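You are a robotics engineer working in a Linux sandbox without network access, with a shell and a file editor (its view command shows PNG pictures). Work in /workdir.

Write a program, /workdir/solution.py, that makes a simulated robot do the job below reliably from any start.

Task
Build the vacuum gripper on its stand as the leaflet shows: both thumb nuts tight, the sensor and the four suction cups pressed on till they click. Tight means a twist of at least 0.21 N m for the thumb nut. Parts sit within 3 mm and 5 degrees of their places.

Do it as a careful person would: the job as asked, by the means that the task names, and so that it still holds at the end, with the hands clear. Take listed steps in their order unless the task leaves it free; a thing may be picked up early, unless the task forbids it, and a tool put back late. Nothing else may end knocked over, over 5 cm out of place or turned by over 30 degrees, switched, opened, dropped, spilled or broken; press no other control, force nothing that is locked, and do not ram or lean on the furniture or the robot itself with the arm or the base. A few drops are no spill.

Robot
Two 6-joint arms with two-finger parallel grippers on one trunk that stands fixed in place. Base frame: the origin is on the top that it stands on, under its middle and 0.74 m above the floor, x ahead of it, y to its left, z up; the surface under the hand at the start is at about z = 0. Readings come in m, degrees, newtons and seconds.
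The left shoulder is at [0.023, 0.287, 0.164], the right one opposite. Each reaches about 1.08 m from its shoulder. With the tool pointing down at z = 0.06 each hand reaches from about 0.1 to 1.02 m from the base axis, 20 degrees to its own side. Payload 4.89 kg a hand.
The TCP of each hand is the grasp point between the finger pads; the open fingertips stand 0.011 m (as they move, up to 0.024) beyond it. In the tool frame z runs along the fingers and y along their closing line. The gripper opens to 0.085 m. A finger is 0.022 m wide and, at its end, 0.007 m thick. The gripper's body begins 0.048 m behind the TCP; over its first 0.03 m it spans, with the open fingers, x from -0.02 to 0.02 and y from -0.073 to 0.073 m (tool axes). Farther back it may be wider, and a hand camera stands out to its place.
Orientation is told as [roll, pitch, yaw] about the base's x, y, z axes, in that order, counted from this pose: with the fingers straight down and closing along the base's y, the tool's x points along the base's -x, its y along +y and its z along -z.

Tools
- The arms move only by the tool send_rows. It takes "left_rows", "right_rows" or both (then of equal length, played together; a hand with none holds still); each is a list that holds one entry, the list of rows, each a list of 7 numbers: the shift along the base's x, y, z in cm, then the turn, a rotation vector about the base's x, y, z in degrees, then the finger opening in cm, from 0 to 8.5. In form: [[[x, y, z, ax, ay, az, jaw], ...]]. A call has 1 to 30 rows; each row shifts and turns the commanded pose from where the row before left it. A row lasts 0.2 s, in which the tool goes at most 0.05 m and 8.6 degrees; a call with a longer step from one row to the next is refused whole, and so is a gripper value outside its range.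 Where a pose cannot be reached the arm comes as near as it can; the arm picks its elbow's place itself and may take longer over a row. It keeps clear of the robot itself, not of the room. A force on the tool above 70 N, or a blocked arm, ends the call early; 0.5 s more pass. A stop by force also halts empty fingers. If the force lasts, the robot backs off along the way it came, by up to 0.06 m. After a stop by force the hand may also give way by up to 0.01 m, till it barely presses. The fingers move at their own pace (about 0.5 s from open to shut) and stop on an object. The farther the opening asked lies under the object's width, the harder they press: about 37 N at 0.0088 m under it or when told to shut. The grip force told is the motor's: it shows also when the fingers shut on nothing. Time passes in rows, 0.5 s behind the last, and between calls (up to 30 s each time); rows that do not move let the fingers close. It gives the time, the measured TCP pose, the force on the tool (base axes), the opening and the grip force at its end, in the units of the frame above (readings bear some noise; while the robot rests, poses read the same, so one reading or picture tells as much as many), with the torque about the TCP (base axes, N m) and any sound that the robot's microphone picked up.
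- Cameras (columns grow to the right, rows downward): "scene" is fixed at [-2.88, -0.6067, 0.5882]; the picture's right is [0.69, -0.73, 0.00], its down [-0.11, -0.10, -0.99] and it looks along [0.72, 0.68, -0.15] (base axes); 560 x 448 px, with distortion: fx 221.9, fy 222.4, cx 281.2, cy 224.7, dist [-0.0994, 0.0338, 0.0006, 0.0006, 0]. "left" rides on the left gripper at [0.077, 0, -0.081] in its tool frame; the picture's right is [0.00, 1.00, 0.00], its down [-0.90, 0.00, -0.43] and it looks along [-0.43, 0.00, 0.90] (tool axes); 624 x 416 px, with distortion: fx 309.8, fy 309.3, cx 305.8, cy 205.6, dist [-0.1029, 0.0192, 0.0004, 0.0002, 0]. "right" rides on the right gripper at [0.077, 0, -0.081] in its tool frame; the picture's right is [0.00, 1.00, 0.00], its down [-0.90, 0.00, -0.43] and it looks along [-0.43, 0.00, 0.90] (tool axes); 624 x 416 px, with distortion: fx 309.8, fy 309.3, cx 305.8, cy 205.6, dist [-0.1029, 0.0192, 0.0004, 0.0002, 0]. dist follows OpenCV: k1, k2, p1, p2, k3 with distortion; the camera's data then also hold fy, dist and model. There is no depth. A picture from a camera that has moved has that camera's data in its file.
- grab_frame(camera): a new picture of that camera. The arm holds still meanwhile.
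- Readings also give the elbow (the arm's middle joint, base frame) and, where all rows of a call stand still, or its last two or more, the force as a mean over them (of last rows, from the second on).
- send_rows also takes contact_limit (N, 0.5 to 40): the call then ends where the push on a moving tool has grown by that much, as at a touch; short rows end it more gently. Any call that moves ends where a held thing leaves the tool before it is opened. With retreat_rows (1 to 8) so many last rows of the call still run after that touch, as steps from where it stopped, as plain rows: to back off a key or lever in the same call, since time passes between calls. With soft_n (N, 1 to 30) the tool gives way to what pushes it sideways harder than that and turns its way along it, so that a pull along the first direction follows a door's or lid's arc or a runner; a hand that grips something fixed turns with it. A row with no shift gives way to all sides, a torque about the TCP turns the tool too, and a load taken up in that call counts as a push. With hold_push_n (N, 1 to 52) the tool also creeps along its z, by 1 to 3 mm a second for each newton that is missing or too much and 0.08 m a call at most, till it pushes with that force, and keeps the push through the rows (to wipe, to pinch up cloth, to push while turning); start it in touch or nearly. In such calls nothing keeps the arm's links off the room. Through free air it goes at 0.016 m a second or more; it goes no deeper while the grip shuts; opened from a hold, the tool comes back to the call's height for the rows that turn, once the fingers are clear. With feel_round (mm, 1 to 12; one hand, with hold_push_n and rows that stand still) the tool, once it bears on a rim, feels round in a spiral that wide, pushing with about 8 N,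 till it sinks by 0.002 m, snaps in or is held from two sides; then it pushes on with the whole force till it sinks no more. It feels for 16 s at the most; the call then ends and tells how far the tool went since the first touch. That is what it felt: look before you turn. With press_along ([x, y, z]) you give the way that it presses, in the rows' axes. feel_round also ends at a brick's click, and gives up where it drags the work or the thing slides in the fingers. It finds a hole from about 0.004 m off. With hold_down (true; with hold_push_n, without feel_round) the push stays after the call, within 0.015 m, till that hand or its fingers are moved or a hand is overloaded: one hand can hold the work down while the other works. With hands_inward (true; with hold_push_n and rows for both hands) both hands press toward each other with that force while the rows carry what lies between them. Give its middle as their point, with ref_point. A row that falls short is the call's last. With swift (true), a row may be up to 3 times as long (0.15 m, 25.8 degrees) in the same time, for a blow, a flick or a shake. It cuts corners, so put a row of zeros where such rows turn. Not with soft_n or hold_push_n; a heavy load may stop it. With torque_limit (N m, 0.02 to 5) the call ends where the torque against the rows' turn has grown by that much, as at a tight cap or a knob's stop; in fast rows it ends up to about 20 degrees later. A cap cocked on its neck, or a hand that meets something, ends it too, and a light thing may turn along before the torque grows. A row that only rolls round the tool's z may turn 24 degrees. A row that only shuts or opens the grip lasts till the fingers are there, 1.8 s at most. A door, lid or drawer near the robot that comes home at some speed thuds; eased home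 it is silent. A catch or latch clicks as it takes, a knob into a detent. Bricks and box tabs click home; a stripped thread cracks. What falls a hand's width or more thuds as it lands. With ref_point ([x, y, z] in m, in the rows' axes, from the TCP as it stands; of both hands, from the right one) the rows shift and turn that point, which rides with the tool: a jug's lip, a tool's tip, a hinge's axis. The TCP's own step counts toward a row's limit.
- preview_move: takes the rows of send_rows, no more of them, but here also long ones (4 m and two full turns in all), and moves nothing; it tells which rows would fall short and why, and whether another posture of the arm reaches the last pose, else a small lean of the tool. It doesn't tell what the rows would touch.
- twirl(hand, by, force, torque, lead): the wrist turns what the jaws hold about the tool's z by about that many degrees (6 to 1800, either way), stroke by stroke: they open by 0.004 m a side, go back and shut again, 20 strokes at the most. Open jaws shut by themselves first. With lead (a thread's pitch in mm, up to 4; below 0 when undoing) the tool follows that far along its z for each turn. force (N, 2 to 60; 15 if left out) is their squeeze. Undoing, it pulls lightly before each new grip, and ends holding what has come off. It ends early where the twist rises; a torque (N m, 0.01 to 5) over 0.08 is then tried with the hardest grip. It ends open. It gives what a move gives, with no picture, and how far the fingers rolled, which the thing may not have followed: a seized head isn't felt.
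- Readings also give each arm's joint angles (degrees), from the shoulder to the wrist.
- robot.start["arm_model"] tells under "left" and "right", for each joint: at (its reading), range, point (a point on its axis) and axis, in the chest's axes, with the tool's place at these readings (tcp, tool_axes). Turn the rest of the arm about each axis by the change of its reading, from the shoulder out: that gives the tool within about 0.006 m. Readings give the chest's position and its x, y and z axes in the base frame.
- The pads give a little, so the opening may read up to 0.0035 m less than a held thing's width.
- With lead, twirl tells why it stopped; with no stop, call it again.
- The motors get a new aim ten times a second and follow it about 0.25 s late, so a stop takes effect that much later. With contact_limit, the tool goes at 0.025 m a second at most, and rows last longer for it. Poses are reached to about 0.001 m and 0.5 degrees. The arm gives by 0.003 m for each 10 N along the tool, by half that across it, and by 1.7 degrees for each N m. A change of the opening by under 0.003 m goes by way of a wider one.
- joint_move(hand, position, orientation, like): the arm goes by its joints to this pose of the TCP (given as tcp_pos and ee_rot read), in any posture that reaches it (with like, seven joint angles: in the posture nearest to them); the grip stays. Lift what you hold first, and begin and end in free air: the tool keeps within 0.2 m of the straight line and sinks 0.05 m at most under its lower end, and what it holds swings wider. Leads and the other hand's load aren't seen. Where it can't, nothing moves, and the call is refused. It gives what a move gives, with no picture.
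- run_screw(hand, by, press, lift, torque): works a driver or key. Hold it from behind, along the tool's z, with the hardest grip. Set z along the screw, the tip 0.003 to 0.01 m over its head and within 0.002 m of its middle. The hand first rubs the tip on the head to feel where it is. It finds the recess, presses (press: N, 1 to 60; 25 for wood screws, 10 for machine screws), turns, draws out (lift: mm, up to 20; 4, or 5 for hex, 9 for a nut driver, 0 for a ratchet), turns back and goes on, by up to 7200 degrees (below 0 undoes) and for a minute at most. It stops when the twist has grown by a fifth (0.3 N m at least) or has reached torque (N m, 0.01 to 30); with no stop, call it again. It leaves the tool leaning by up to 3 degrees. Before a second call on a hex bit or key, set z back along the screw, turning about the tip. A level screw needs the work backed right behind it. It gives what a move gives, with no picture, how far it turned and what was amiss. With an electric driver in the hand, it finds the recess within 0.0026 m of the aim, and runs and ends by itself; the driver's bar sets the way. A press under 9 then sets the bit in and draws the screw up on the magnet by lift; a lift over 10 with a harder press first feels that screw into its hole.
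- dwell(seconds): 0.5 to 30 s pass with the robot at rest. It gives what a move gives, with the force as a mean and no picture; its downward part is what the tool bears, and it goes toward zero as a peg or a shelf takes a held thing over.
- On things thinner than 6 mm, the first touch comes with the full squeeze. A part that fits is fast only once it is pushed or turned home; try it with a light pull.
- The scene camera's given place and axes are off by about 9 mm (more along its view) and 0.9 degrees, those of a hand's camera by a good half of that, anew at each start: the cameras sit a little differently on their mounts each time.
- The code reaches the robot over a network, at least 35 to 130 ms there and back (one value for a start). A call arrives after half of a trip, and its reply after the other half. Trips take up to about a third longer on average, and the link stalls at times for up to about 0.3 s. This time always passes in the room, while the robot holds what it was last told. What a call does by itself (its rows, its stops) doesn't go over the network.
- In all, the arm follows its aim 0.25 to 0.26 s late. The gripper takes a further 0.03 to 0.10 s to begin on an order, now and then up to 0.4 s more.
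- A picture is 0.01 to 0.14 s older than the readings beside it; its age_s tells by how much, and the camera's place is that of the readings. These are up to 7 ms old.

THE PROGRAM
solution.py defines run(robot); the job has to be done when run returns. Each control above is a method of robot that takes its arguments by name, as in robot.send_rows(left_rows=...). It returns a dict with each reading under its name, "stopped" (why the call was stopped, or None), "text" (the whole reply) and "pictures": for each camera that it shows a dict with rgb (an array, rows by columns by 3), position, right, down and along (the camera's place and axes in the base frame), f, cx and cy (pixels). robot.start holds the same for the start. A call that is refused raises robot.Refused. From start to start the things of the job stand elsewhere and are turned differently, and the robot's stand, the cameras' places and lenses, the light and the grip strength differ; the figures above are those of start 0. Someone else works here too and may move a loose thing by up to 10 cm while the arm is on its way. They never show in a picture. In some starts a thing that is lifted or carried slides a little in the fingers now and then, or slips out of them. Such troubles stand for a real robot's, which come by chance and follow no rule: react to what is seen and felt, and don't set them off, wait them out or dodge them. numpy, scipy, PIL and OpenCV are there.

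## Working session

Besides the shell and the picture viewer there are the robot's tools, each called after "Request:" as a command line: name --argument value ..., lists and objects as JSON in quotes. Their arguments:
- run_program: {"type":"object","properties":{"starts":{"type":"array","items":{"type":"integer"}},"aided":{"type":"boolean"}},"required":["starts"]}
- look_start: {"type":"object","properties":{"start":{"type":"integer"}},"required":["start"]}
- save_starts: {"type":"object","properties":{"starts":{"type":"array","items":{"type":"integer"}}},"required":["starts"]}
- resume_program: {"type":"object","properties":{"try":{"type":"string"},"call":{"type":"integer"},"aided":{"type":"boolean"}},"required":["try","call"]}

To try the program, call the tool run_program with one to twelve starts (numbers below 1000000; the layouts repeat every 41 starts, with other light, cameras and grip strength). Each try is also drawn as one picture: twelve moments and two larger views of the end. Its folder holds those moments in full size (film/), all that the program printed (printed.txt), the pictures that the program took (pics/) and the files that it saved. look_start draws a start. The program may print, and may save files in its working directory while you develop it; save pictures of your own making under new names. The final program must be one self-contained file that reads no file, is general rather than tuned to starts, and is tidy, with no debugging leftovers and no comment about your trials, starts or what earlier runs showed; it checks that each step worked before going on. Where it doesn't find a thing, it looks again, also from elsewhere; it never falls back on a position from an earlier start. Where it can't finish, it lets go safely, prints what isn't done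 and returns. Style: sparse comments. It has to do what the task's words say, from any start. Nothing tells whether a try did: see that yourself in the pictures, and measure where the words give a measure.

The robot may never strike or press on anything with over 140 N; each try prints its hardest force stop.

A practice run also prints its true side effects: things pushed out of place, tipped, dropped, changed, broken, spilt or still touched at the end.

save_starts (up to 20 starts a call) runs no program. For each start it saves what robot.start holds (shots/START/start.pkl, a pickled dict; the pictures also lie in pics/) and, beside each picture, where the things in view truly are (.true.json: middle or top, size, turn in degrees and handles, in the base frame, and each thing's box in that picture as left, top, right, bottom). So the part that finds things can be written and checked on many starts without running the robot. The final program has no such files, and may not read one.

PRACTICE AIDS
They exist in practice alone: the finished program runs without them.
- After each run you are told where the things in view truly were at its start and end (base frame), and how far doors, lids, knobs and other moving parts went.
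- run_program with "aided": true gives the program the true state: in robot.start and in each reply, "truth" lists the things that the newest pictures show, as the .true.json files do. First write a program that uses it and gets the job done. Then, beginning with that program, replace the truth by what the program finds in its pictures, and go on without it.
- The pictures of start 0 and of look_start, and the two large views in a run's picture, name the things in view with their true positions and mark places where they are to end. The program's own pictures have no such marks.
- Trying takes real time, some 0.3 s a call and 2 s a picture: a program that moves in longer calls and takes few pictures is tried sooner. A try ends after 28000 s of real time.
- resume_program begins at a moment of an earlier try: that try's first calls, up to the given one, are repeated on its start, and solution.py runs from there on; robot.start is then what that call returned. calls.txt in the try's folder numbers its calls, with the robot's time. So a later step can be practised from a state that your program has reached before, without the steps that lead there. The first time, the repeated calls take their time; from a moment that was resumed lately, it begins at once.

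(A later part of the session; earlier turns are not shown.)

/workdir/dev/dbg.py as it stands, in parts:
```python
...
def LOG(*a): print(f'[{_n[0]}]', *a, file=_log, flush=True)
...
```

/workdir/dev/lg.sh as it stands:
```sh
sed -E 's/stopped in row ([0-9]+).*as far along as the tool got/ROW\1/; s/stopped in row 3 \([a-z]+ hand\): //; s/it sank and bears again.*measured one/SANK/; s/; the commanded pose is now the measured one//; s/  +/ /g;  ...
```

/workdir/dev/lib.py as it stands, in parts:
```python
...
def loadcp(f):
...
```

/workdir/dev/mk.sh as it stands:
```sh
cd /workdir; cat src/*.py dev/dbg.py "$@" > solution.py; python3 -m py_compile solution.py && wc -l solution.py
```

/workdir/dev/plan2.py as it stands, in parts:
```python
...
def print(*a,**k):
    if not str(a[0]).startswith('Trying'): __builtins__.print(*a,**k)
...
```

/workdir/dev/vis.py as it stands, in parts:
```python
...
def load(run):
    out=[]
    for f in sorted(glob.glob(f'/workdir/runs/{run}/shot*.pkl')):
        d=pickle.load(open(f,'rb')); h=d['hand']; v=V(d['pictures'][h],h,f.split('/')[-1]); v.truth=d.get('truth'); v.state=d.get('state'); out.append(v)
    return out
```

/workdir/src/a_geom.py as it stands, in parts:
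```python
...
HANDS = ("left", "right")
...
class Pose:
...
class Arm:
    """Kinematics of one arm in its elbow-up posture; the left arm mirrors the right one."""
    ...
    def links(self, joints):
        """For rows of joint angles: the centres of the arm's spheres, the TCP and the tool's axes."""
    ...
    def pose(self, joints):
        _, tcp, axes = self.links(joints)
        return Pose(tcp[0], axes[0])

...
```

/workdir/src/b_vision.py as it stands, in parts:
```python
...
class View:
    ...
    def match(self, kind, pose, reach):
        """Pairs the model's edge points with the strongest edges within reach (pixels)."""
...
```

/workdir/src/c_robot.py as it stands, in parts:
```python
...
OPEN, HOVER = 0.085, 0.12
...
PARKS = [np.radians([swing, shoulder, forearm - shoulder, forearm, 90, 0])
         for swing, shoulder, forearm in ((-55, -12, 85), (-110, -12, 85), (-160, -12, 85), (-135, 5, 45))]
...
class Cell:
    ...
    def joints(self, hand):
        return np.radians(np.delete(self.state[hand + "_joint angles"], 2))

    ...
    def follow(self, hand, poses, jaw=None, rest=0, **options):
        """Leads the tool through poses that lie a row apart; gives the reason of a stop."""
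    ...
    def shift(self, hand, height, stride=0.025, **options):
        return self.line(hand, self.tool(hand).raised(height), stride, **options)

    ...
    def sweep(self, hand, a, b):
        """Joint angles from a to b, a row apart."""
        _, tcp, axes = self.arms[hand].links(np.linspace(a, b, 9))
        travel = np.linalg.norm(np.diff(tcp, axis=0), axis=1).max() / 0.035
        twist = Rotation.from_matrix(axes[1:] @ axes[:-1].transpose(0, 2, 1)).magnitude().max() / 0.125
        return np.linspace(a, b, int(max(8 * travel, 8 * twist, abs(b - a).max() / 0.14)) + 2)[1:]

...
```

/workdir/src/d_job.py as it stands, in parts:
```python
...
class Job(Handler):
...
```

View /workdir/runs/038_start71/film.png

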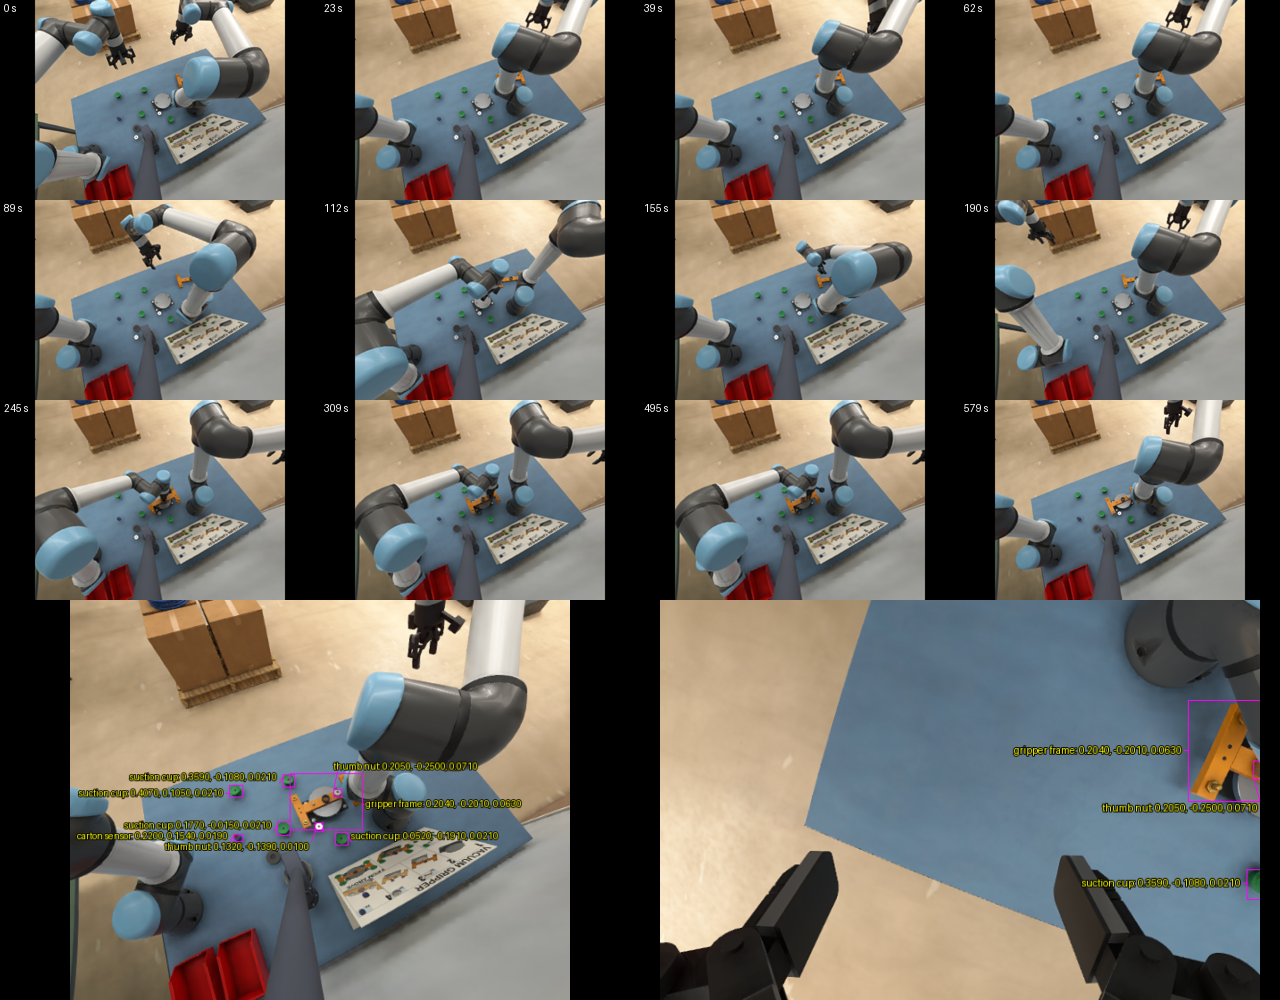

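```bash
cd /workdir; W=400 sh dev/lg.sh runs/038_start71/log.txt | sed -n 23,28p; W=200 sh dev/lg.sh runs/038_start30/log.txt | head -60; cat dev/lib.py; cat dev/dbg.py
```

```text
[168] ! None stopped in row 19 (right hand): the arm was blocked (upper arm on something outside)
[168] miss [47.1 140. 16.7 0.8 10. 47.7] [0.42 -0.5 0.42] [-45.0, -13.0, 0.0, 93.8, 77.3, 106.4, -55.2] [-55.0, -12.0, 0.0, 97.4, 85.4, 90.1, 0.0] [0.5, -0.4, -0.9] ["right joints allow a turn about the tool's z of: [230.0, -120.0]", 'the right upper arm leant on something, up to 25 N', 'head pan, tilt: [-25.9, 66.6]', 'stops so far: 1', 'stopped in row 19 (right hand): the arm was blocked (upper 
[168] TROUBLE the right hand was stopped (stopped in row 19 (right hand): the arm was blocked (upper arm on something outside))
[175] ! None stopped in row 2 (right hand): the arm was blocked (upper arm on something outside)
[175] miss [45.7 136.6 16.2 0.7 9.8 46.2] [0.42 -0.5 0.42] [-44.4, -13.2, 0.0, 93.9, 77.4, 106.5, -56.2] [-55.0, -12.0, 0.0, 97.4, 85.4, 90.1, 0.0] [0.0, 0.1, -0.4] ["right joints allow a turn about the tool's z of: [230.0, -110.0]", 'the right upper arm leant on something, up to 56 N', 'head pan, tilt: [-25.9, 66.6]', 'hardest press of base, trunk or arm so far: 49 N', 'stops so far: 2', 'stopped
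[175] TROUBLE the right hand was stopped (stopped in row 2 (right hand): the arm was blocked (upper arm on something outside))
[0] STEP finding the stand and the parts 0.0 []
[75] STEP the frame 125.2 [('f', 30, -52), ('c', 17, -1), ('c', 41, 10), ('s', 22, 15), ('c', 5, -19), ('n', 4, 8), ('c', 36, -11)]
[86] picked frame right 0.0341 0.034 45
[92] put frame 0 45 [0.352 -0.406 0. ] 6.4 ROW20
[105] picked frame left 0.034 0.034 0
[111] grip frame 4.5 0.8
[115] over [0.1 -0.4 -0.4 -0.1 -0.1 0.2] [-1.1, -0.2, -4.8] ROW3 ['']
[117] STEP thumb nut 1 218.7 [('c', 17, -1), ('c', 41, 10), ('s', 22, 15), ('c', 5, -19), ('n', 4, 8), ('c', 36, -11)]
[127] picked nut left 0.0288 0.03 29
[133] put nut 0 29 [0.192 0.074 0. ] 0.1 ROW23
[143] picked nut left 0.0289 0.03 0
[145] TROUBLE the nut slipped out of the fingers
[146] ! None stopped in row 1 (left hand): the held thing left the tool
[163] examine nut [0.1911 0.0733 0.0095] 4 [0.1954 0.077 0.0148] 90 -107 -107 0.75 True
[163] flat [0.1938 0.075 0.0095] 0 0.91
[163] truth [([0.194, 0.075, 0.01], 0, -45.0)]
[171] picked nut left 0.03 0.029 0
[177] grip nut 0.0 0.79
[184] over [-0.1 -0.1 7.9 -0.1 -0.4 -0.2] [1.6, -1.3, 1.0] ROW7 ['']
[185] over [-0.1 0.2 7.8 -0.8 -0.4 -0.3] [-0.2, -0.2, -0.1] SANK ['']
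[186] twirl None 1030.0 0.0447
[186] over [-0.2 0.1 5. 0.3 -0.7 -129.1] [-0.1, 0.2, -0.6] None ['']
[187] twirl None 900.0 0.0447
[187] over [0.3 -0.4 2.6 0.8 0.1 -129.3] [-0.6, 0.1, -0.5] None ['']
[188] twirl the twist at the wrist rose to the torque asked for 259.0 0.045
[188] over [0.3 -0.4 2.4 1. 0.8 20.9] [0.0, -0.1, -0.2] the twist at the wrist rose to the torque asked for ['']
[189] twirl None -871.0 0.0443
[189] over [0. -0.4 6. -0.9 1.4 170.6] [-0.5, -0.6, 0.7] None ['']
[190] twirl None -900.0 0.0443
[190] over [0.4 0. 9.7 0.1 0.7 170.2] [-0.8, -0.4, 0.3] None ['']
[191] twirl it has come off its thread and is still held -720.0 0.0287
[192] TROUBLE the nut did not come tight on the frame
[201] put nut 0 0 [0.32 -0.246 0. ] 4.8 ROW21
[211] picked nut left 0.0291 0.029 0
[217] grip nut 0.0 0.82
[222] over [0.1 -0.3 7.8 0. 0. -0. ] [0.2, -0.8, -0.8] ROW6 ['']
[223] over [-0.1 0.2 7.6 -1.1 -0.5 -0.4] [-1.1, 0.3, 0.0] SANK ['']
[224] twirl None 1030.0 0.0443
[224] over [0.3 -1. 3.3 0.8 -2.4 -130. ] [-0.1, -0.1, -0.5] None ['']
[225] twirl None 1080.0 0.0443
[225] over [-0.3 -0.5 -0.4 0.4 -1.5 -130.6] [-0.2, -0.5, -0.2] None ['']
[226] twirl the twist at the wrist rose to the torque asked for 63.0 0.0443
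[226] over [0.1 -0.9 -0.2 0.6 0.1 -32.4] [-0.2, -0.1, 0.7] the twist at the wrist rose to the torque asked for ['']
[228] STEP thumb nut 2 876.5 [('c', 18, -2), ('c', 41, 10), ('s', 22, 16), ('c', 5, -19), ('c', 36, -11)]
[231] ! None stopped in row 23 (right hand): the arm was blocked (upper arm on something outside)
[231] miss [44.9 153. -50.5 0.7 8. 43.2] [0.42 -0.5 0.42] [-45.4, -9.4, 0.0, 81.0, 67.9, 107.5, -60.3] [-55.0, -12.1, 0.0, 97.3, 85.1, 89.7, 0.2] [0.8, 0.8, 0.1] ["right joints allow a turn about the 
[231] TROUBLE the right hand was stopped (stopped in row 23 (right hand): the arm was blocked (upper arm on something outside))
[238] ! None stopped in row 2 (right hand): the arm was blocked (upper arm on something outside)
[238] miss [43. 147.1 -49.2 0.6 8. 41.6] [0.42 -0.5 0.42] [-44.6, -9.8, 0.0, 81.6, 68.3, 107.6, -61.1] [-55.0, -12.1, 0.0, 97.3, 85.1, 89.7, 0.2] [0.5, -0.8, 0.2] ["right joints allow a turn about the
[238] TROUBLE the right hand was stopped (stopped in row 2 (right hand): the arm was blocked (upper arm on something outside))
[245] ! None stopped in row 2 (right hand): the arm was blocked (upper arm on something outside)
[245] miss [42.4 144.5 -48.2 0.4 7.8 40.8] [0.42 -0.5 0.42] [-44.2, -10.0, 0.0, 82.0, 68.5, 107.7, -61.6] [-55.0, -12.1, 0.0, 97.3, 85.1, 89.7, 0.1] [0.1, -0.3, 0.1] ["right joints allow a turn about 
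[245] TROUBLE the right hand was stopped (stopped in row 2 (right hand): the arm was blocked (upper arm on something outside))
[252] ! None stopped in row 2 (right hand): the arm was blocked (upper arm on something outside)
[252] miss [41.7 142.2 -46.9 0.4 7.5 40. ] [0.42 -0.5 0.42] [-43.8, -10.1, 0.0, 82.3, 68.6, 107.8, -62.0] [-55.1, -12.1, 0.0, 97.2, 85.0, 89.7, 0.1] [-0.3, 0.9, 0.0] ["right joints allow a turn about 
[252] TROUBLE the right hand was stopped (stopped in row 2 (right hand): the arm was blocked (upper arm on something outside))
[259] ! None stopped in row 2 (right hand): the arm was blocked (upper arm on something outside)
[259] miss [40.7 138.7 -45.9 0.4 7.6 38.9] [0.42 -0.5 0.42] [-43.3, -10.5, 0.0, 82.8, 69.0, 107.9, -62.6] [-55.1, -12.1, 0.0, 97.2, 85.0, 89.7, 0.1] [0.1, -0.4, 0.7] ["right joints allow a turn about 
[259] TROUBLE the right hand was stopped (stopped in row 2 (right hand): the arm was blocked (upper arm on something outside))
[266] ! None stopped in row 2 (right hand): the arm was blocked (upper arm on something outside)
import pickle,glob,json,time
exec(open('/workdir/src/a_geom.py').read()+open('/workdir/src/b_vision.py').read())
np.set_printoptions(precision=4,suppress=True,linewidth=200)
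S0=pickle.load(open('/workdir/shots/0/start.pkl','rb'))
ARMS={h:Arm(h,S0) for h in HANDS}
def jq(st,h): return np.radians(np.delete(st[h+'_joint angles'],2))
def rballs(st):
    b=[ARMS[h].balls(jq(st,h),gripper_balls(max(st[h+'_gripper_width'],0))) for h in HANDS]
    return np.vstack([x[0][0] for x in b]+[MAST[:,:3]]),np.concatenate([x[1] for x in b]+[MAST[:,3]])
def loadv(run,mounts=None):
    mounts=mounts or {h:np.zeros(6) for h in HANDS}; out=[]
    for f in sorted(glob.glob(f'/workdir/runs/{run}/shot*.pkl')):
        d=pickle.load(open(f,'rb')); h=d['hand']; v=View(d['pictures'][h],mounts[h],rballs(d['state'])); v.hand=h; v.truth=d.get('truth'); v.state=d['state']; out.append(v)
    return out
def paint(v):
    im=v.rgb.astype(np.uint8).copy(); c=v.colours
    o=np.zeros_like(im)
    for n,col in(('table',(60,90,120)),('grey',(150,150,150)),('paper',(255,255,255)),('green',(0,255,0)),('orange',(255,160,0)),('red',(255,0,0)),('blue',(0,0,255))): o[c[n]>0.5]=col
    o[c['clear']<0.5]=im[c['clear']<0.5]//2+np.array([60,0,60],np.uint8)
    return o[...,::-1].copy()
def draw(v,kind,pose,half=40,sc=5):
    X,px,_=v.edge_lines(kind,pose); c=px.mean(0)
    M=np.array([[sc,0,-sc*(c[0]-half)],[0,sc,-sc*(c[1]-half)]]); im=cv2.warpAffine(v.rgb[...,::-1].astype(np.uint8),M,(int(2*half*sc),)*2,flags=cv2.INTER_CUBIC)
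    for q in px: cv2.circle(im,tuple(np.round(M@[*q,1]).astype(int).tolist()),1,(255,0,255),-1)
    return im[::-1,::-1].copy()
def sheet(ims,cols,f='/workdir/pics/m.png'):
    ims=list(ims); ims+=[np.zeros_like(ims[0])]*(-len(ims)%cols)
    cv2.imwrite(f,np.vstack([np.hstack(ims[i:i+cols]) for i in range(0,len(ims),cols)]))
def loadr(run,ns=None):
    out=[]
    pics=sorted((p for p in glob.glob(f'/workdir/runs/{run}/pics/*.png') if '/000_' not in p),key=lambda p:int(p.split('/')[-1].split('_')[0])); fs=sorted(glob.glob(f'/workdir/runs/{run}/v*.pkl'))
    for f,png in zip(fs,pics[-len(fs):]):
        n=int(f[-7:-4])
        if ns is not None and n not in ns: continue
        d=pickle.load(open(f,'rb')); h=d['hand']
        pic=dict(d['pic'],rgb=cv2.imread(png)[...,::-1])
        v=View(pic,d['mount'],rballs(d['state'])); v.hand=h; v.truth=d['truth']; v.state=d['state']; v.n=n; v.load=d['load'] and (d['load'][0],Pose(*d['load'][1:]))
        v.tool=Pose(v.state[h+'_tcp_pos'],Rotation.from_euler('xyz',v.state[h+'_ee_rot'],degrees=True).as_matrix()@tool_rotation(0)); out.append(v)
    return out
def loadcp(f):
    d,left=pickle.load(open(f,'rb')); seen={}
    class T: pass
    def dec(o):
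        if isinstance(o,tuple):
            if o[0]=='Pose': return Pose(o[1],o[2])
            if o[0]=='tuple': return tuple(dec(v) for v in o[1])
            if o[1] not in seen:
                t=T(); t.__dict__.update(dec(o[2])); seen[o[1]]=t
            return seen[o[1]]
        if isinstance(o,dict): return {k:dec(v) for k,v in o.items()}
        if isinstance(o,list): return [dec(v) for v in o]
        return o
    return dec(d)
def examines(run):
    import re
    cps=sorted(int(f[-7:-4]) for f in glob.glob(f'/workdir/runs/{run}/cp*.pkl')); ns=sorted(int(f[-7:-4]) for f in glob.glob(f'/workdir/runs/{run}/v*.pkl'))
    for l in open(f'/workdir/runs/{run}/log.txt'):
        m=re.match(r'\[(\d+)\] examine (\w+) \[([^\]]*)\] (\d+)',l)
        if m:
            n=int(m[1]); k=int(m[4]); i=ns.index(n)
            yield n,m[2],np.array(m[3].split(),float),ns[i-k+1:i+1],loadcp(f'/workdir/runs/{run}/cp{max(c for c in cps if c<n):03d}.pkl')


import pickle
np.set_printoptions(precision=4, suppress=True, linewidth=200)
_log = open('log.txt', 'w')
_n = [0, 0]
def LOG(*a): print(f'[{_n[0]}]', *a, file=_log, flush=True)
def OFFSET(kind): return np.zeros(3)
_call, _look = Cell.call, Cell.look
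def call(self, control, **k):
    _n[0] += 1
    try:
        return _call(self, control, **k)
    finally:
        if self.state.get('heard') or (self.state['stopped'] and 'contact_limit' not in k and control != 'twirl'):
            LOG('  !', self.state.get('heard'), self.state['stopped'])
def look(self, hand, *a, **k):
    grab = self.robot.grab_frame
    got = {}
    class R:
        Refused = self.robot.Refused
        def grab_frame(_, **kk):
            got.update(grab(**kk)); return got
    real, self.robot = self.robot, R()
    try: v = _look(self, hand, *a, **k)
    finally: self.robot = real
    _n[0] += 1
    pic = {k: x for k, x in got['pictures'][hand].items() if k != 'rgb'}
    pickle.dump(dict(pic=pic, hand=hand, mount=self.mounts[hand].copy(), truth=got.get('truth'),
                     state={k: x for k, x in self.state.items() if k not in ('pictures', 'truth')},
                     load=self.loads[hand] and (self.loads[hand].kind, self.loads[hand].pose.p, self.loads[hand].pose.R)),
                open(f'v{_n[0]:03d}.pkl', 'wb'))
    return v
Cell.call, Cell.look = call, look
_expect = Cell.expect
def expect(self, hand, goal, stopped):
    try: _expect(self, hand, goal, stopped)
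    except Trouble:
        LOG('  miss', (self.tool(hand).step_to(goal) * [1e3, 1e3, 1e3, 57, 57, 57]).round(1), goal.p, self.state[hand + '_joint angles'], self.state[self.other(hand) + '_joint angles'], self.state[hand + '_wrist_force'],
            [l for l in self.state['text'].split('\n') if not l.startswith(('left_', 'right_', 'chest', 'time'))]); raise
Cell.expect = expect

import io, base64
def _dump(job, left):
    d = {k: v for k, v in job.__dict__.items() if k not in ('robot', 'state', 'arms', 'random', 'first_sight')}
    d['bare'] = np.packbits(job.bare)
    def enc(o):
        if isinstance(o, Pose): return ('Pose', o.p, o.R)
        if isinstance(o, Thing): return ('Thing', id(o), {k: enc(v) for k, v in o.__dict__.items()})
        if isinstance(o, dict): return {k: enc(v) for k, v in o.items()}
        if isinstance(o, list): return [enc(v) for v in o]
        if isinstance(o, tuple): return ('tuple', [enc(v) for v in o])
        return o
    pickle.dump((enc(d), left), open(f'cp{_n[0]:03d}.pkl', 'wb'))
_left = [0]
def CHECKPOINT(job, steps):
    _left[0] = len(steps)
    LOG('STEP', steps[0][0], job.state['time_s'], [(t.kind[0], *(100 * t.pose.p[:2]).round().astype(int).tolist()) for t in job.things if t.loose])
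    _dump(job, len(steps))
_recover = Job.recover
def recover(self):
    _dump(self, _left[0]); _recover(self)
Job.recover = recover
def RESUME(job, steps): return steps
_run = run
def run(robot):
    try: _run(robot)
    except Exception as e:
        import traceback; LOG('CRASH', traceback.format_exc()); print('CRASH', repr(e))
_examine = Job.examine
def examine(self, kind, point, former=None):
    r = _examine(self, kind, point, former)
    T = pickle.load(open(f'v{_n[0]:03d}.pkl', 'rb'))['truth'] or [] if r[0] else []
    LOG('   truth', [(t['centre'], t['tilt'], t['yaw']) for t in T if kind in t['name'] and 'rest' not in t['name'] and apart(t['centre'], point) < 0.2])
    return r
Job.examine = examine

_go = Cell.go
def go(self, stance, *a, **k):
    r = _go(self, stance, *a, **k)
    if not r: LOG('  NO WAY', stance.hand, stance.pose.p, np.degrees(stance.park[0]))
    return r
Cell.go = go
_gd = Cell.gets_down
def gets_down(self, stance):
    r = _gd(self, stance); _n[0] += 1
    cl = self.clearances(stance.hand, self.arms[stance.hand].solve(stance.pose), gripper_balls(self.jaws[stance.hand]), [TABLE])[1][0]
    if not r or cl < 0: LOG('  TIGHT', r, stance.hand, stance.pose.p, round(1e3 * cl), np.degrees(stance.park[0]))
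    return r
Cell.gets_down = gets_down
```

```bash
cd /workdir; ls shots | tr '\n' ' '; cat > dev/t30.py <<'E'
exec(open('/workdir/dev/lib.py').read())
for s in sorted(glob.glob('/workdir/shots/*/start.pkl'),key=lambda f:int(f.split('/')[-2])):
    S=pickle.load(open(s,'rb')); print(s.split('/')[-2],Arm('right',S).base,Arm('left',S).base, end=' | ')
print()
d=loadcp('/workdir/runs/038_start71/cp168.pkl')
for t in d['things']: print(t.kind,t.pose.p,np.degrees(t.pose.yaw))
print(d.keys())
E
python3 dev/t30.py; cat runs/038_start71/printed.txt | head -20; sed -n 160,180p runs/038_start71/calls.txt | cut -c1-200
```

```text
0 1 10 11 12 13 14 15 16 17 18 19 2 20 21 22 23 24 25 26 27 28 29 3 30 31 4 5 6 7 8 9 0 [ 0.06   -0.4201  0.1641] [0.06   0.4199 0.1641] | 1 [ 0.06   -0.4201  0.164 ] [0.06   0.4199 0.164 ] | 2 [ 0.0602 -0.42    0.164 ] [0.0602 0.42   0.164 ] | 3 [ 0.0598 -0.4201  0.1642] [0.0598 0.4199 0.1642] | 4 [ 0.0598 -0.42    0.1641] [0.0598 0.42   0.1641] | 5 [ 0.0601 -0.42    0.164 ] [0.0601 0.42   0.164 ] | 6 [ 0.0599 -0.4201  0.164 ] [0.0599 0.4199 0.164 ] | 7 [ 0.0601 -0.4198  0.164 ] [0.0601 0.4202 0.164 ] | 8 [ 0.0601 -0.42    0.164 ] [0.0601 0.42   0.164 ] | 9 [ 0.0599 -0.4199  0.1641] [0.0599 0.4201 0.1641] | 10 [ 0.06   -0.4199  0.164 ] [0.06   0.4201 0.164 ] | 11 [ 0.0601 -0.4198  0.164 ] [0.0601 0.4202 0.164 ] | 12 [ 0.0602 -0.4202  0.1642] [0.0602 0.4198 0.1642] | 13 [ 0.06   -0.4201  0.1642] [0.06   0.4199 0.1642] | 14 [ 0.06   -0.4201  0.164 ] [0.06   0.4199 0.164 ] | 15 [ 0.06   -0.42    0.1639] [0.06   0.42   0.1639] | 16 [ 0.0599 -0.4198  0.1641] [0.0599 0.4202 0.1641] | 17 [ 0.06   -0.42    0.1641] [0.06   0.42   0.1641] | 18 [ 0.0601 -0.4201  0.1642] [0.0601 0.4199 0.1642] | 19 [ 0.0601 -0.4202  0.1639] [0.0601 0.4198 0.1639] | 20 [ 0.06  -0.42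   0.164] [0.06  0.42  0.164] | 21 [ 0.0601 -0.4201  0.1642] [0.0601 0.4199 0.1642] | 22 [ 0.0601 -0.42    0.164 ] [0.0601 0.42   0.164 ] | 23 [ 0.0601 -0.4199  0.164 ] [0.0601 0.4201 0.164 ] | 24 [ 0.06   -0.4198  0.1638] [0.06   0.4202 0.1638] | 25 [ 0.06   -0.4199  0.1639] [0.06   0.4201 0.1639] | 26 [ 0.0599 -0.42    0.164 ] [0.0599 0.42   0.164 ] | 27 [ 0.0601 -0.4199  0.1638] [0.0601 0.4201 0.1638] | 28 [ 0.0599 -0.4199  0.164 ] [0.0599 0.4201 0.164 ] | 29 [ 0.0601 -0.42    0.1641] [0.0601 0.42   0.1641] | 30 [ 0.0601 -0.4202  0.164 ] [0.0601 0.4198 0.164 ] | 31 [ 0.06   -0.42    0.1641] [0.06   0.42   0.1641] | 
stand [ 0.2048 -0.2001  0.    ] 89.97360177871647
cup [ 0.1743 -0.019   0.    ] 0.0
cup [0.4082 0.1044 0.    ] 0.0
sensor [0.2219 0.1549 0.    ] 0.0
cup [ 0.0469 -0.1914  0.    ] 0.0
cup [ 0.3574 -0.1082  0.    ] 0.0
frame [ 0.2048 -0.2001  0.046 ] 89.97360177871647
nut [ 0.2048 -0.2501  0.062 ] 89.97360177871647
dict_keys(['mounts', 'jaws', 'loads', 'things', 'lost', 'furniture', 'walls', 'sounds', 'misses', 'dead_ends', 'bare', 'bench', 'stand', 'frame', 'cameras', 'used_spots'])
Trying again: the right hand was stopped (stopped in row 19 (right hand): the arm was blocked (upper arm on something outside); the commanded pose is now the measured one).
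Trying again: the right hand was stopped (stopped in row 2 (right hand): the arm was blocked (upper arm on something outside); the commanded pose is now the measured one).
Trying again: the right hand was stopped (stopped in row 2 (right hand): the arm was blocked (upper arm on something outside); the commanded pose is now the measured one).
Trying again: the right hand was stopped (stopped in row 2 (right hand): the arm was blocked (upper arm on something outside); the commanded pose is now the measured one).
Trying again: the right hand was stopped (stopped in row 2 (right hand): the arm was blocked (upper arm on something outside); the commanded pose is now the measured one).
Trying again: the right hand was stopped (stopped in row 2 (right hand): the arm was blocked (upper arm on something outside); the commanded pose is now the measured one).
Trying again: the right hand was stopped (stopped in row 2 (right hand): the arm was blocked (upper arm on something outside); the commanded pose is now the measured one).
Trying again: the right hand was stopped (stopped in row 2 (right hand): the arm was blocked (upper arm on something outside); the commanded pose is now the measured one).
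Trying again: the right hand was stopped (stopped in row 2 (right hand): the arm was blocked (upper arm on something outside); the commanded pose is now the measured one).
Stopped: the right hand was stopped (stopped in row 2 (right hand): the arm was blocked (upper arm on something outside); the commanded pose is now the measured one). Not done: thumb nut 2, the sensor, suction cup 1, suction cup 2, suction cup 3, suction cup 4, the last look.
160 309.4 s send_rows
161 369.8 s twirl
162 438.2 s twirl
163 494.7 s twirl
164 495.7 s send_rows
165 497.9 s send_rows
166 504.6 s send_rows
167 507.6 s send_rows
168 511.9 s send_rows
169 512.9 s send_rows
170 513.9 s send_rows
171 514.7 s send_rows
172 515.7 s send_rows
173 516.5 s send_rows
174 517.3 s send_rows
175 518.3 s send_rows
176 519.3 s send_rows
177 520.3 s send_rows
178 521.1 s send_rows
179 522.1 s send_rows
180 522.9 s send_rows
```

```bash
cd /workdir; ls dev; cat > dev/x_probe.py <<'E'

def run(robot):
    S = dict(robot.start)
    job = Job.__new__(Job)
    job.robot, job.state = robot, robot.start
    job.arms = {h: Arm(h, dict(S, arm_model=S.get('arm_model') or {hh: dict(point=[[0.06, y, 0]], range=[[-360, 360]] * 7) for hh, y in (('left', 0.42), ('right', -0.42))})) for h in HANDS}
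    job.jaws = dict.fromkeys(HANDS, OPEN); job.loads = dict.fromkeys(HANDS); job.sounds = []
    def move(hand, q):
        arm = job.arms[hand]
        _, tcp, axes = arm.links(job.sweep(hand, job.joints(hand), q))
        return job.follow(hand, [Pose(p, R) for p, R in zip(tcp, axes)], rest=1)
    def Q(swing, shoulder, forearm): return np.radians([swing, shoulder, forearm - shoulder, forearm, 90, 0])
    LOG(job.state['left_joint angles'], job.state['right_joint angles'])
    job.shift('left', 0.2)
    move('left', PARKS[0])
    def probe(a, b, shoulder, forearm):
        LOG('go', a, shoulder, move('right', Q(a, shoulder, forearm)))
        for s in np.arange(a, b, np.sign(b - a) * 1.0):
            st = move('right', Q(s, shoulder, forearm))
            t = [l for l in job.state['text'].split('\n') if 'leant' in l]
            if st or t:
                LOG('contact', s, shoulder, job.state['right_joint angles'], st, t)
                move('right', Q(a, shoulder, forearm))
                return False
        LOG('free', a, b, shoulder)
        return True
    move('right', Q(-65, -12, 85))
    for sh, fo in ((-13, 80), (10, 85), (25, 85), (45, 85)):
        if probe(-62, -18, sh, fo):
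            for sh2, fo2 in ((25, 85), (10, 85), (-13, 80)):
                probe(-18, -62, sh2, fo2) and move('right', Q(-18, sh2, fo2))
            break
E
sh dev/mk.sh dev/x_probe.py
```

```text
_res.py
am.py
ba1.py
base.py
cal0.pkl
col.py
dbg.py
e1.py
e2.py
e3.py
e4.py
e5.py
e6.py
e7.py
ed.py
edge.py
final.py
lay.py
lg.sh
lib.py
m1.py
m2.py
m3.py
m4.py
m5.py
m6.py
mk.sh
mock.py
mont.py
plan.py
plan2.py
res.py
t1.py
t10.py
t11.py
t12.py
t13.py
t14.py
t15.py
t16.py
t17.py
t2.py
t3.py
t30.py
t4.py
t5.py
t6.py
t7.py
t8.py
t9.py
u1.py
u2.py
u3.py
u4.py
u5.py
u6.py
u7.py
u8.py
u9.py
vis.py
x.py
x_data.py
x_desc.py
x_drop.py
x_mix.py
x_nonut.py
x_s1.py
x_s2.py
x_self.py
x_slip.py
x_slip2.py
x_undo.py
1921 solution.py
```

Request:
resume_program --try "038_start71" --call 124 --aided true

```text
start 71: the program ran to its end; ended at 342 s after 81 calls; force stops 0; side effects: none; picture: runs/039_start71/film.png
truly, at the start (base frame, m): gripper frame middle [0.299, -0.522, 0.017], turned -106.0 degrees; thumb nut middle [0.132, -0.139, 0.01], turned 88.0 degrees; thumb nut middle [0.042, 0.084, 0.01], turned -91.0 degrees; carton sensor middle [0.22, 0.154, 0.019], turned -179.0 degrees; suction cup middle [0.407, 0.105, 0.021], turned 31.0 degrees; suction cup middle [0.359, -0.108, 0.021], turned -25.0 degrees; suction cup middle [0.177, -0.015, 0.021], turned -34.0 degrees; suction cup middle [0.052, -0.191, 0.021], turned 140.0 degrees
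truly, at the end (base frame, m): gripper frame middle [0.205, -0.199, 0.063], turned -91.0 degrees; thumb nut middle [0.132, -0.139, 0.01], turned 88.0 degrees; thumb nut middle [0.042, 0.084, 0.01], turned -91.0 degrees; carton sensor middle [0.22, 0.154, 0.019], turned -179.0 degrees; suction cup middle [0.407, 0.105, 0.021], turned 31.0 degrees; suction cup middle [0.359, -0.108, 0.021], turned -25.0 degrees; suction cup middle [0.177, -0.015, 0.021], turned -34.0 degrees; suction cup middle [0.052, -0.191, 0.021], turned 140.0 degrees
```

```bash
cd /workdir; cut -c1-260 runs/039_start71/log.txt; cat runs/039_start71/printed.txt
```

```text
[0] [64.8, 20.3, 0.0, 87.6, 108.3, 90.1, -25.3] [-109.7, -12.1, 0.0, 96.8, 84.6, 90.1, -0.4]
[5] go -62 -13 None
[25] contact -43.0 -13 [-42.9, -13.0, 0.0, 93.0, 80.0, 90.1, 0.2] None ['the right upper arm leant on something, up to 11 N']
[27] go -62 10 None
[43] contact -47.0 10 [-46.9, 10.0, 0.0, 75.0, 85.2, 90.4, 0.1] None ['the right upper arm leant on something, up to 4 N']
[45] go -62 25 None
[61] contact -47.0 25 [-46.9, 25.0, 0.0, 60.2, 85.3, 90.3, 0.2] None ['the right upper arm leant on something, up to 6 N']
[63] go -62 45 None
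[80] contact -46.0 45 [-46.0, 45.1, 0.0, 39.8, 84.8, 89.9, -0.1] None ['the right upper arm leant on something, up to 4 N']
```

```bash
cd /workdir; cp -r src bak/src_039; cat dev/ed.py; cat dev/plan.py; grep -n "clearances" src/*.py dev/dbg.py dev/plan.py dev/mock.py
```

```text
def sub(f,a,b,n=1):
    s=open(f).read(); assert s.count(a)==n,(f,a,s.count(a)); open(f,'w').write(s.replace(a,b))
def between(f,a,b,new):
    s=open(f).read(); assert s.count(a)==1,(a,s.count(a)); i=s.index(a); j=s.index(b,i); open(f,'w').write(s[:i]+new+s[j:])
A,B,C,D=('/workdir/src/a_geom.py','/workdir/src/b_vision.py','/workdir/src/c_robot.py','/workdir/src/d_job.py')
exec(open('/workdir/dev/mock.py').read())
import sys,os
def LOG(*a): pass
def OFFSET(k): return np.zeros(3)
@lru_cache
def truth(s):
    T={}
    for f in glob.glob(f'/workdir/shots/{s}/pics/*.true.json'):
        for t in json.load(open(f))['things']: T[(t['name'],tuple(t['centre']))]=t
    for f in glob.glob(f'/workdir/runs/010_start{s}/shot*.pkl')+glob.glob(f'/workdir/runs/02[01]_start{s}/v0[0-4]*.pkl')+glob.glob(f'/workdir/runs/037_start{s}/v*.pkl'):
        for t in pickle.load(open(f,'rb'))['truth'] or []: T[(t['name'],tuple(t['centre']))]=t
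    if str(s)=='30': T['L']=dict(name='leaflet',centre=[-0.144,-0.303],yaw=90.); T['r']=dict(name='sensor rest',centre=[0.1,0.06],yaw=90.); T['b']=dict(name='parts bin',centre=[-0.175,0.26],yaw=90.); T['b2']=dict(name='parts bin',centre=[-0.175,0.4],yaw=90.); T={k:t for k,t in T.items() if isinstance(k,str) or t['name'] not in('leaflet','sensor rest','parts bin')}
    U=[]
    for t in T.values():
        if not any(u['name']==t['name'] and apart(u['centre'],t['centre'])<0.01 for u in U): U.append(t)
    return U
class MJ(Job):
    def setup(s,T):
        s.robot.cell=s; s.furniture=[]; s.bare[:]=True; s.picks=0; s.tr=[]
        for t in T:
            n,c,y=t['name'],t['centre'],np.radians(t['yaw'])
            if n=='sensor rest':
                s.bench=flat(*c[:2],y+np.pi/2)@flat(-0.105,0.26); s.stand=Thing('stand',flat(*s.bench.p[:2],np.pi/2),loose=False); s.things.append(s.stand); s.walls=[wall(s.bench,TABLE_BEHIND)]; s.furniture+=blocks_of('rest',flat(*c[:2]))
            elif n=='leaflet': s.furniture+=blocks_of('leaflet',flat(*c[:2],y+np.pi/2)@flat(-0.097,0))
            elif n=='parts bin': s.furniture.append(block(flat(*c[:2],y),0,0,0.056,0.085,0.015,0,0.085))
            else: s.things.append(Thing(n.split()[-1],flat(*c[:2],y)))
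        for h in HANDS: s.shift(h,max(0.42-s.tool(h).p[2],0),jaw=OPEN)
    def look(s,h,**k): return None
    def note(s,v): pass
    def measure(s,hand,thing,spread): s.robot.hold[hand]=span(thing.kind,s.tool(hand).inverse()@thing.pose); return 0
    def look_at_load(s,h):
        s.picks+=1
        if os.environ.get('V'): print('  pick',h,s.loads[h].kind,(s.tool(h)@s.loads[h].pose).p[:2],round(np.degrees((s.tool(h)@s.loads[h].pose).yaw)),'lean',180-round(np.degrees(s.tool(h).tilt)),'park',np.degrees(s.joints(s.other(h))[0]).round())
    def search(s,k,f=None): assert f
    def push_out(s,t): s.tr.append('push'); Job.push_out(s,t)
    def check_grip(s,h): pass
    def lower(s,h,goal,f): s.line(h,goal.raised(NUT_TRAVEL*(f==4))); s.sounds.append('snap'); return 0
    def feel(s,h,goal,f): s.sounds.append('snap'); return 0.005 if f==10 else 0
    def check_result(s):
        hand = min(HANDS, key=lambda h: apart(s.tool(h).p, s.frame.pose.p)); assert s.views_of(hand, s.frame.pose.p + BARB_TOP * UP, [(0, 15, 0.3, 0)])
    def measure_frame(s): s.frame.score=1
    def call(s,c,**k):
        if c=='twirl': s.state['fingers rolled']=0; s.shift(k['hand'],-NUT_TRAVEL); s.set_jaws(k['hand'],0.044); return 'torque'
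        return Job.call(s,c,**k)
    def recover(s): s.tr+=[str(sys.exc_info()[1])]*bool(sys.exc_info()[1]); Job.recover(s)
TRIES=2
def trial(name,T):
    t0=time.time(); j=MJ(Mock()); j.setup(T); res='ok'
    try:
        for h in HANDS[::-1]:
            n=len(j.views_of(h,j.stand.pose.p+DISC_TOP*UP,CALIBRATION_SHOTS))
            if n<6: j.tr.append(f'{h} {n} views')
        for st in j.steps()[1:]: j.attempt(*st[1:])
        j.stand_back()
    except Trouble as e: res=f'FAIL {st[0]} '+str([(t.kind,t.pose.p[:2].round(3).tolist()) for t in j.things if t.loose])
    print(name,res,'picks',j.picks,'tight',getattr(j.robot,'previews',0),'rows',j.robot.rows,'cpu',round(time.time()-t0),sorted(set(j.tr)),flush=True); return j
def rand(seed):
    r=np.random.default_rng(seed); j=MJ(Mock()); j.shift=lambda *a,**k:None
    while True:
        T=truth(r.choice([*range(1,13),20,21,22,26,27,30])); rest=[t for t in T if t['name']=='sensor rest'][0]
        old=flat(*rest['centre'][:2],np.radians(rest['yaw'])+np.pi/2)@flat(-0.105,0.26)
        y=r.choice(np.arange(-0.2,0.21,0.05))
        new=flat(r.choice([0.105,0.155,0.205,0.255]),y,np.pi) if seed%2 else flat(r.choice([0.145,0.195,0.245,0.295]),y)
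        if min(apart(new.p[:2]+[-0.0525,s*0.105],[0.06,s*0.42]) for s in(-1,1))<0.14 or apart(new.p,[0,0])<0.14: continue
        M=new@old.inverse(); out=[]
        for t in T:
            t=dict(t); c=M([*t['centre'][:2],0])[:2]; t['yaw']+=np.degrees(M.yaw)
            if t['name']=='leaflet': c+=r.normal(0,0.02,2)
            if t['name'] in('suction cup','thumb nut','carton sensor','gripper frame'): c+=r.normal(0,0.025,2); t['yaw']=r.uniform(0,360)
            t['centre']=c.tolist(); out.append(t)
        j.things=[]; j.setup(out); ok=True
        feet=[block(flat(*q),0,0,0,0,rr,0,0.3) for q,rr in(([0,0],0.054),([0.06,0.42],0.075),([0.06,-0.42],0.075))]
        if any(block_distance(block_points(b),feet).min()<0.024 for b in j.clutter()): continue
        if min(block_distance(MAST[:,:3],j.furniture)-MAST[:,3])<0.02: continue
        for t in j.things:
            if t.loose:
                b=balls_of(t.kind); P=t.pose(b[:,:3])
                if (block_distance(P,j.blocks(t)[1:])-b[:,3]).min()<0.025 or P[:,0].min()<0.02 or not j.on_table(t.pose.p,0.02): ok=False
        if ok: print('  stand',new.p[:2],'rev'*(seed%2),end=' '); return out
if __name__=='__main__':
    for s in sys.argv[1:]: trial(s,truth(s) if int(s)<100 else rand(int(s)))
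src/c_robot.py:88:    def clearances(self, hand, joints, tool_balls, blocks, parked=None, slack=0.0):
src/c_robot.py:159:        ends = np.array(self.clearances(hand, np.array([start, goal]), balls, blocks))
src/c_robot.py:163:            return (np.array(self.clearances(hand, joints, balls, blocks)) > needed).all(0)
src/c_robot.py:210:        room = self.clearances(hand, np.array(PARKS), gripper_balls(OPEN), self.blocks())[0]
src/c_robot.py:255:                room, robot = np.min(self.clearances(hand, joints, gripper_balls(opening), blocks[1:], park, slack), 1)
src/c_robot.py:257:                    laden = self.clearances(hand, joints[np.array(heights) > 0.05], self.tool_balls(opening, load),
dev/dbg.py:87:    cl = self.clearances(stance.hand, self.arms[stance.hand].solve(stance.pose), gripper_balls(self.jaws[stance.hand]), [TABLE])[1][0]
dev/mock.py:24:        cl=c.clearances(h,s.arms[h].solve(P),gripper_balls(r[6]/100),[TABLE],slack=SLACK)[1][0]
dev/mock.py:26:        return {'text':'short' if cl<np.random.uniform(0,0.01) and cl<c.clearances(h,s.arms[h].solve(P),gripper_balls(r[6]/100),[TABLE],slack=1)[1][0] else 'ok'}
```

```bash
cd /workdir; W=200 sh dev/lg.sh runs/038_start26/log.txt | head -120
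```

```text
[0] STEP finding the stand and the parts 0.0 []
[59] STEP the frame 97.0 [('f', 40, 37), ('c', 16, -5), ('c', 30, -32), ('c', 42, -35), ('s', 22, -31), ('n', 23, -23), ('c', 38, -10), ('n', 17, -38)]
[68] picked cup right 0.0444 0.046 0
[74] put cup 0 0 [0.448 -0.086 0. ] -0.1 ROW24
[85] picked frame left 0.0342 0.034 0
[91] grip frame 0.0 0.69
[95] over [-0.7 -0.4 -0. -0.1 -0.2 0. ] [0.2, 1.4, -3.8] ROW4 ['']
[97] STEP thumb nut 1 178.1 [('c', 16, -5), ('c', 30, -32), ('c', 42, -35), ('s', 22, -31), ('n', 23, -23), ('n', 17, -38), ('c', 45, -9)]
[106] picked nut left 0.0001 0.029 0
[107] TROUBLE the fingers did not close on the nut
[126] examine nut [0.2316 -0.2277 0.0095] 4 [0.2976 -0.233 0.0148] 90 129 129 0.78 True
[126] flat [0.2959 -0.2312 0.0095] 0 0.92
[126] truth [([0.171, -0.377, 0.01], 0, -120.0), ([0.296, -0.231, 0.01], 0, 142.0)]
[137] picked nut right 0.0295 0.03 0
[143] grip nut 0.0 0.72
[150] over [0.4 -0.5 7.3 0.1 0.3 0.2] [-1.6, -0.3, 0.0] ROW6 ['']
[151] over [0.3 -0.5 7. 0.8 0.2 -2.1] [-0.5, 0.9, -1.0] SANK ['']
[152] twirl None 1100.0 0.0444
[152] over [-0.3 0. 3.8 -1.9 -2.6 158.7] [-0.7, -0.6, 0.4] None ['']
[153] twirl None 1080.0 0.0444
[153] over [-0.4 0.2 1. -1.6 -2.2 158.7] [0.1, 0.1, 0.1] None ['']
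[154] twirl the twist at the wrist rose to the torque asked for 2.0 0.0444
[154] over [-0.6 -0.2 0.9 -0.2 0.1 -30.7] [-0.4, 0.0, -0.5] the twist at the wrist rose to the torque asked for ['']
[156] STEP thumb nut 2 427.4 [('c', 16, -5), ('c', 30, -32), ('c', 42, -35), ('s', 22, -31), ('n', 17, -38), ('c', 45, -9)]
[159] measure nut [0.1706 -0.3787 0. ] [0.1855 -0.3684 0. ] 0.49 False
[159] TROUBLE the nut does not lie as it did
[180] examine nut [0.1706 -0.3787 0.0095] 4 [0.1689 -0.377 0.0148] 90 8 8 0.83 True
[180] flat [0.1713 -0.3771 0.0095] 0 0.95
[180] truth [([0.171, -0.377, 0.01], 0, -120.0)]
[186] TIGHT True right [0.1853 -0.3734 0.0282] -1 -55.0
[191] picked nut right 0.0289 0.03 45
[197] put nut 0 45 [0.352 -0.406 0. ] 0.2 ROW23
[207] picked nut right 0.0294 0.029 0
[213] grip nut 0.0 0.75
[219] over [0.3 0.7 7.7 -0.1 0.1 0.1] [-1.2, 0.2, -3.5] ROW5 ['']
[220] over [0.1 0.5 6.8 1. -0.1 -1.7] [-1.8, -2.2, 8.2] None ['']
[221] twirl None 1090.0 0.044
[221] over [0.3 1.2 5.5 0.2 -2.4 169.2] [0.4, 0.1, -0.7] None ['']
[222] twirl None 1080.0 0.0444
[222] over [-0.2 0.9 1.8 -1.2 -1.1 169.1] [0.1, -0.2, 0.6] None ['']
[223] twirl the twist at the wrist rose to the torque asked for 1.0 0.0444
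[223] over [-0.1 0.8 2.2 -0.3 -0.5 -18. ] [-0.1, 0.1, 0.0] the twist at the wrist rose to the torque asked for ['']
[224] twirl None -1030.0 0.0444
[224] over [-0.7 0.7 5.4 -0.2 -1.3 110.9] [-0.5, -0.6, -1.1] None ['']
[225] twirl None -900.0 0.0444
[225] over [-0.4 1.1 8.9 -0.3 -0.4 110.8] [0.2, -0.2, 0.2] None ['']
[226] twirl it has come off its thread and is still held -360.0 0.0287
[227] TROUBLE the nut did not come tight on the frame
[236] put nut 0 0 [0.416 0.042 0. ] 1.9 ROW22
[247] picked nut left 0.03 0.03 0
[253] grip nut 0.0 0.84
[260] over [0.2 -0. 7.4 0.1 0.1 0. ] [0.6, -0.1, 0.4] ROW6 ['']
[261] over [0.2 -0.2 7.2 0.6 0.1 0. ] [0.1, 0.2, -0.1] SANK ['']
[262] twirl None 1000.0 0.0448
[262] over [-0.3 0.1 3.7 0.1 -0.5 -99.7] [-0.4, 0.0, 0.1] None ['']
[263] twirl None 900.0 0.0448
[263] over [-0.4 0.3 -0. -0.7 -0.2 -99.7] [-0.5, -0.3, -0.2] None ['']
[264] twirl the twist at the wrist rose to the torque asked for 285.0 0.0451
[264] over [-0.1 -0.2 -1.5 -1. -0.2 18. ] [-0.8, 0.5, -0.3] the twist at the wrist rose to the torque asked for ['']
[266] STEP the sensor 1162.0 [('c', 16, -5), ('c', 30, -32), ('c', 42, -35), ('s', 22, -31), ('c', 45, -9)]
[272] frame [-0.0007 -0.0006 0. 0. 0. -0.002 ] 0.86328125
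[281] picked sensor left 0.025 0.025 0
[287] grip sensor 0.0 0.36
[290] over [0.6 -0.2 8.9 0.1 0. 0.1] [-0.4, -0.4, -0.6] ROW10 ['']
[291] ! snap SANK
[291] over [0.1 0.1 0.2 -0. -0. 0.1] [0.3, 0.1, -0.6] SANK ['snap']
[293] STEP suction cup 1 1205.1 [('c', 16, -5), ('c', 30, -32), ('c', 42, -35), ('c', 45, -9)]
[301] picked cup left 0.0442 0.046 0
[307] grip cup 0.0 0.92
[314] ! snap ROW18
[314] over [-0.1 0.2 0.3 0.1 0.1 -0. ] [1.7, -0.4, -3.5] ROW18 ['snap']
[316] STEP suction cup 2 1237.2 [('c', 30, -32), ('c', 42, -35), ('c', 45, -9)]
[326] picked cup right 0.0448 0.045 0
[332] grip cup 0.0 0.9
[336] over [-0.5 -0.5 8.6 0. -0. -0.3] [-0.4, 0.7, 0.6] ROW11 ['']
[337] ! snap SANK
[337] over [-1.3 0.2 -0.2 -0.4 -0.5 -0.5] [-0.1, 0.9, -0.1] SANK ['snap']
[339] STEP suction cup 3 1279.1 [('c', 30, -32), ('c', 42, -35)]
[347] picked cup right 0.045 0.046 0
[353] grip cup 0.0 0.9
[357] ! snap ROW18
[357] over [0.1 -0.3 0.5 0. 0.1 0.2] [0.4, -2.5, -1.8] ROW18 ['snap']
[359] STEP suction cup 4 1310.4 [('c', 30, -32)]
[367] picked cup right 0.0441 0.046 0
[373] grip cup 0.0 0.85
[376] ! snap ROW20
[376] over [-0.1 -0.1 0.2 -0. 0. -0.1] [0.9, -1.2, -0.5] ROW20 ['snap']
[378] STEP the last look 1340.2 []
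[381] final [('frame', 0.6, 0.73), ('nut', 0.5, 1.0), ('nut', 0.4, 1.0), ('sensor', 0.7, 0.74), ('cup', 0.4, 0.96), ('cup', 0.9, 0.87), ('cup', 0.5, 0.87), ('cup', 0.4, 0.94)]
```

```bash
cd /workdir; cat > dev/t31.py <<'E'
import glob,re
rows=[]
for f in sorted(glob.glob('/workdir/runs/*/log.txt')):
    L=open(f).read().split('\n'); tot=0;n=0
    for i,l in enumerate(L):
        m=re.match(r'\[\d+\] twirl (.*?) (-?[\d.]+) ([\d.]+)$',l)
        if m and float(m[2])>=0:
            tot+=float(m[2]); n+=1
            if m[1]!='None':
                o=[x for x in L[i+1:i+3] if 'over' in x]
                z=re.findall(r'-?\d+\.?\d*',o[0].split('over')[1])[2] if o else '?'
                rows.append((f.split('/')[-2],n,tot,z,m[1][:20])); tot=0;n=0
        elif 'STEP' in l or 'TROUBLE' in l: tot=0;n=0
print(len(rows))
print(sorted((int(r[2]),float(r[3])) for r in rows if r[3]!='?'))
print([r for r in rows if 'twist' not in r[4]])
E
python3 dev/t31.py
```

```text
41
[(2121, -3.6), (2121, -0.1), (2131, -4.2), (2131, 0.2), (2132, 2.1), (2134, -0.9), (2135, -0.3), (2141, -2.9), (2141, -0.2), (2141, 1.8), (2156, -1.8), (2160, -0.9), (2166, -1.1), (2166, -0.5), (2169, 0.7), (2171, -1.1), (2171, -0.8), (2171, 0.2), (2171, 0.4), (2171, 1.9), (2171, 2.2), (2172, -1.5), (2172, 0.0), (2173, -0.2), (2173, 0.3), (2173, 2.1), (2174, -0.1), (2174, 1.1), (2175, -1.2), (2176, 0.8), (2178, -0.7), (2180, 0.2), (2181, 1.3), (2182, 0.9), (2183, 0.1), (2185, -1.5), (2185, -1.2), (2187, -1.4), (2189, 2.4), (2232, 0.2), (2534, 0.5)]
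[]
```

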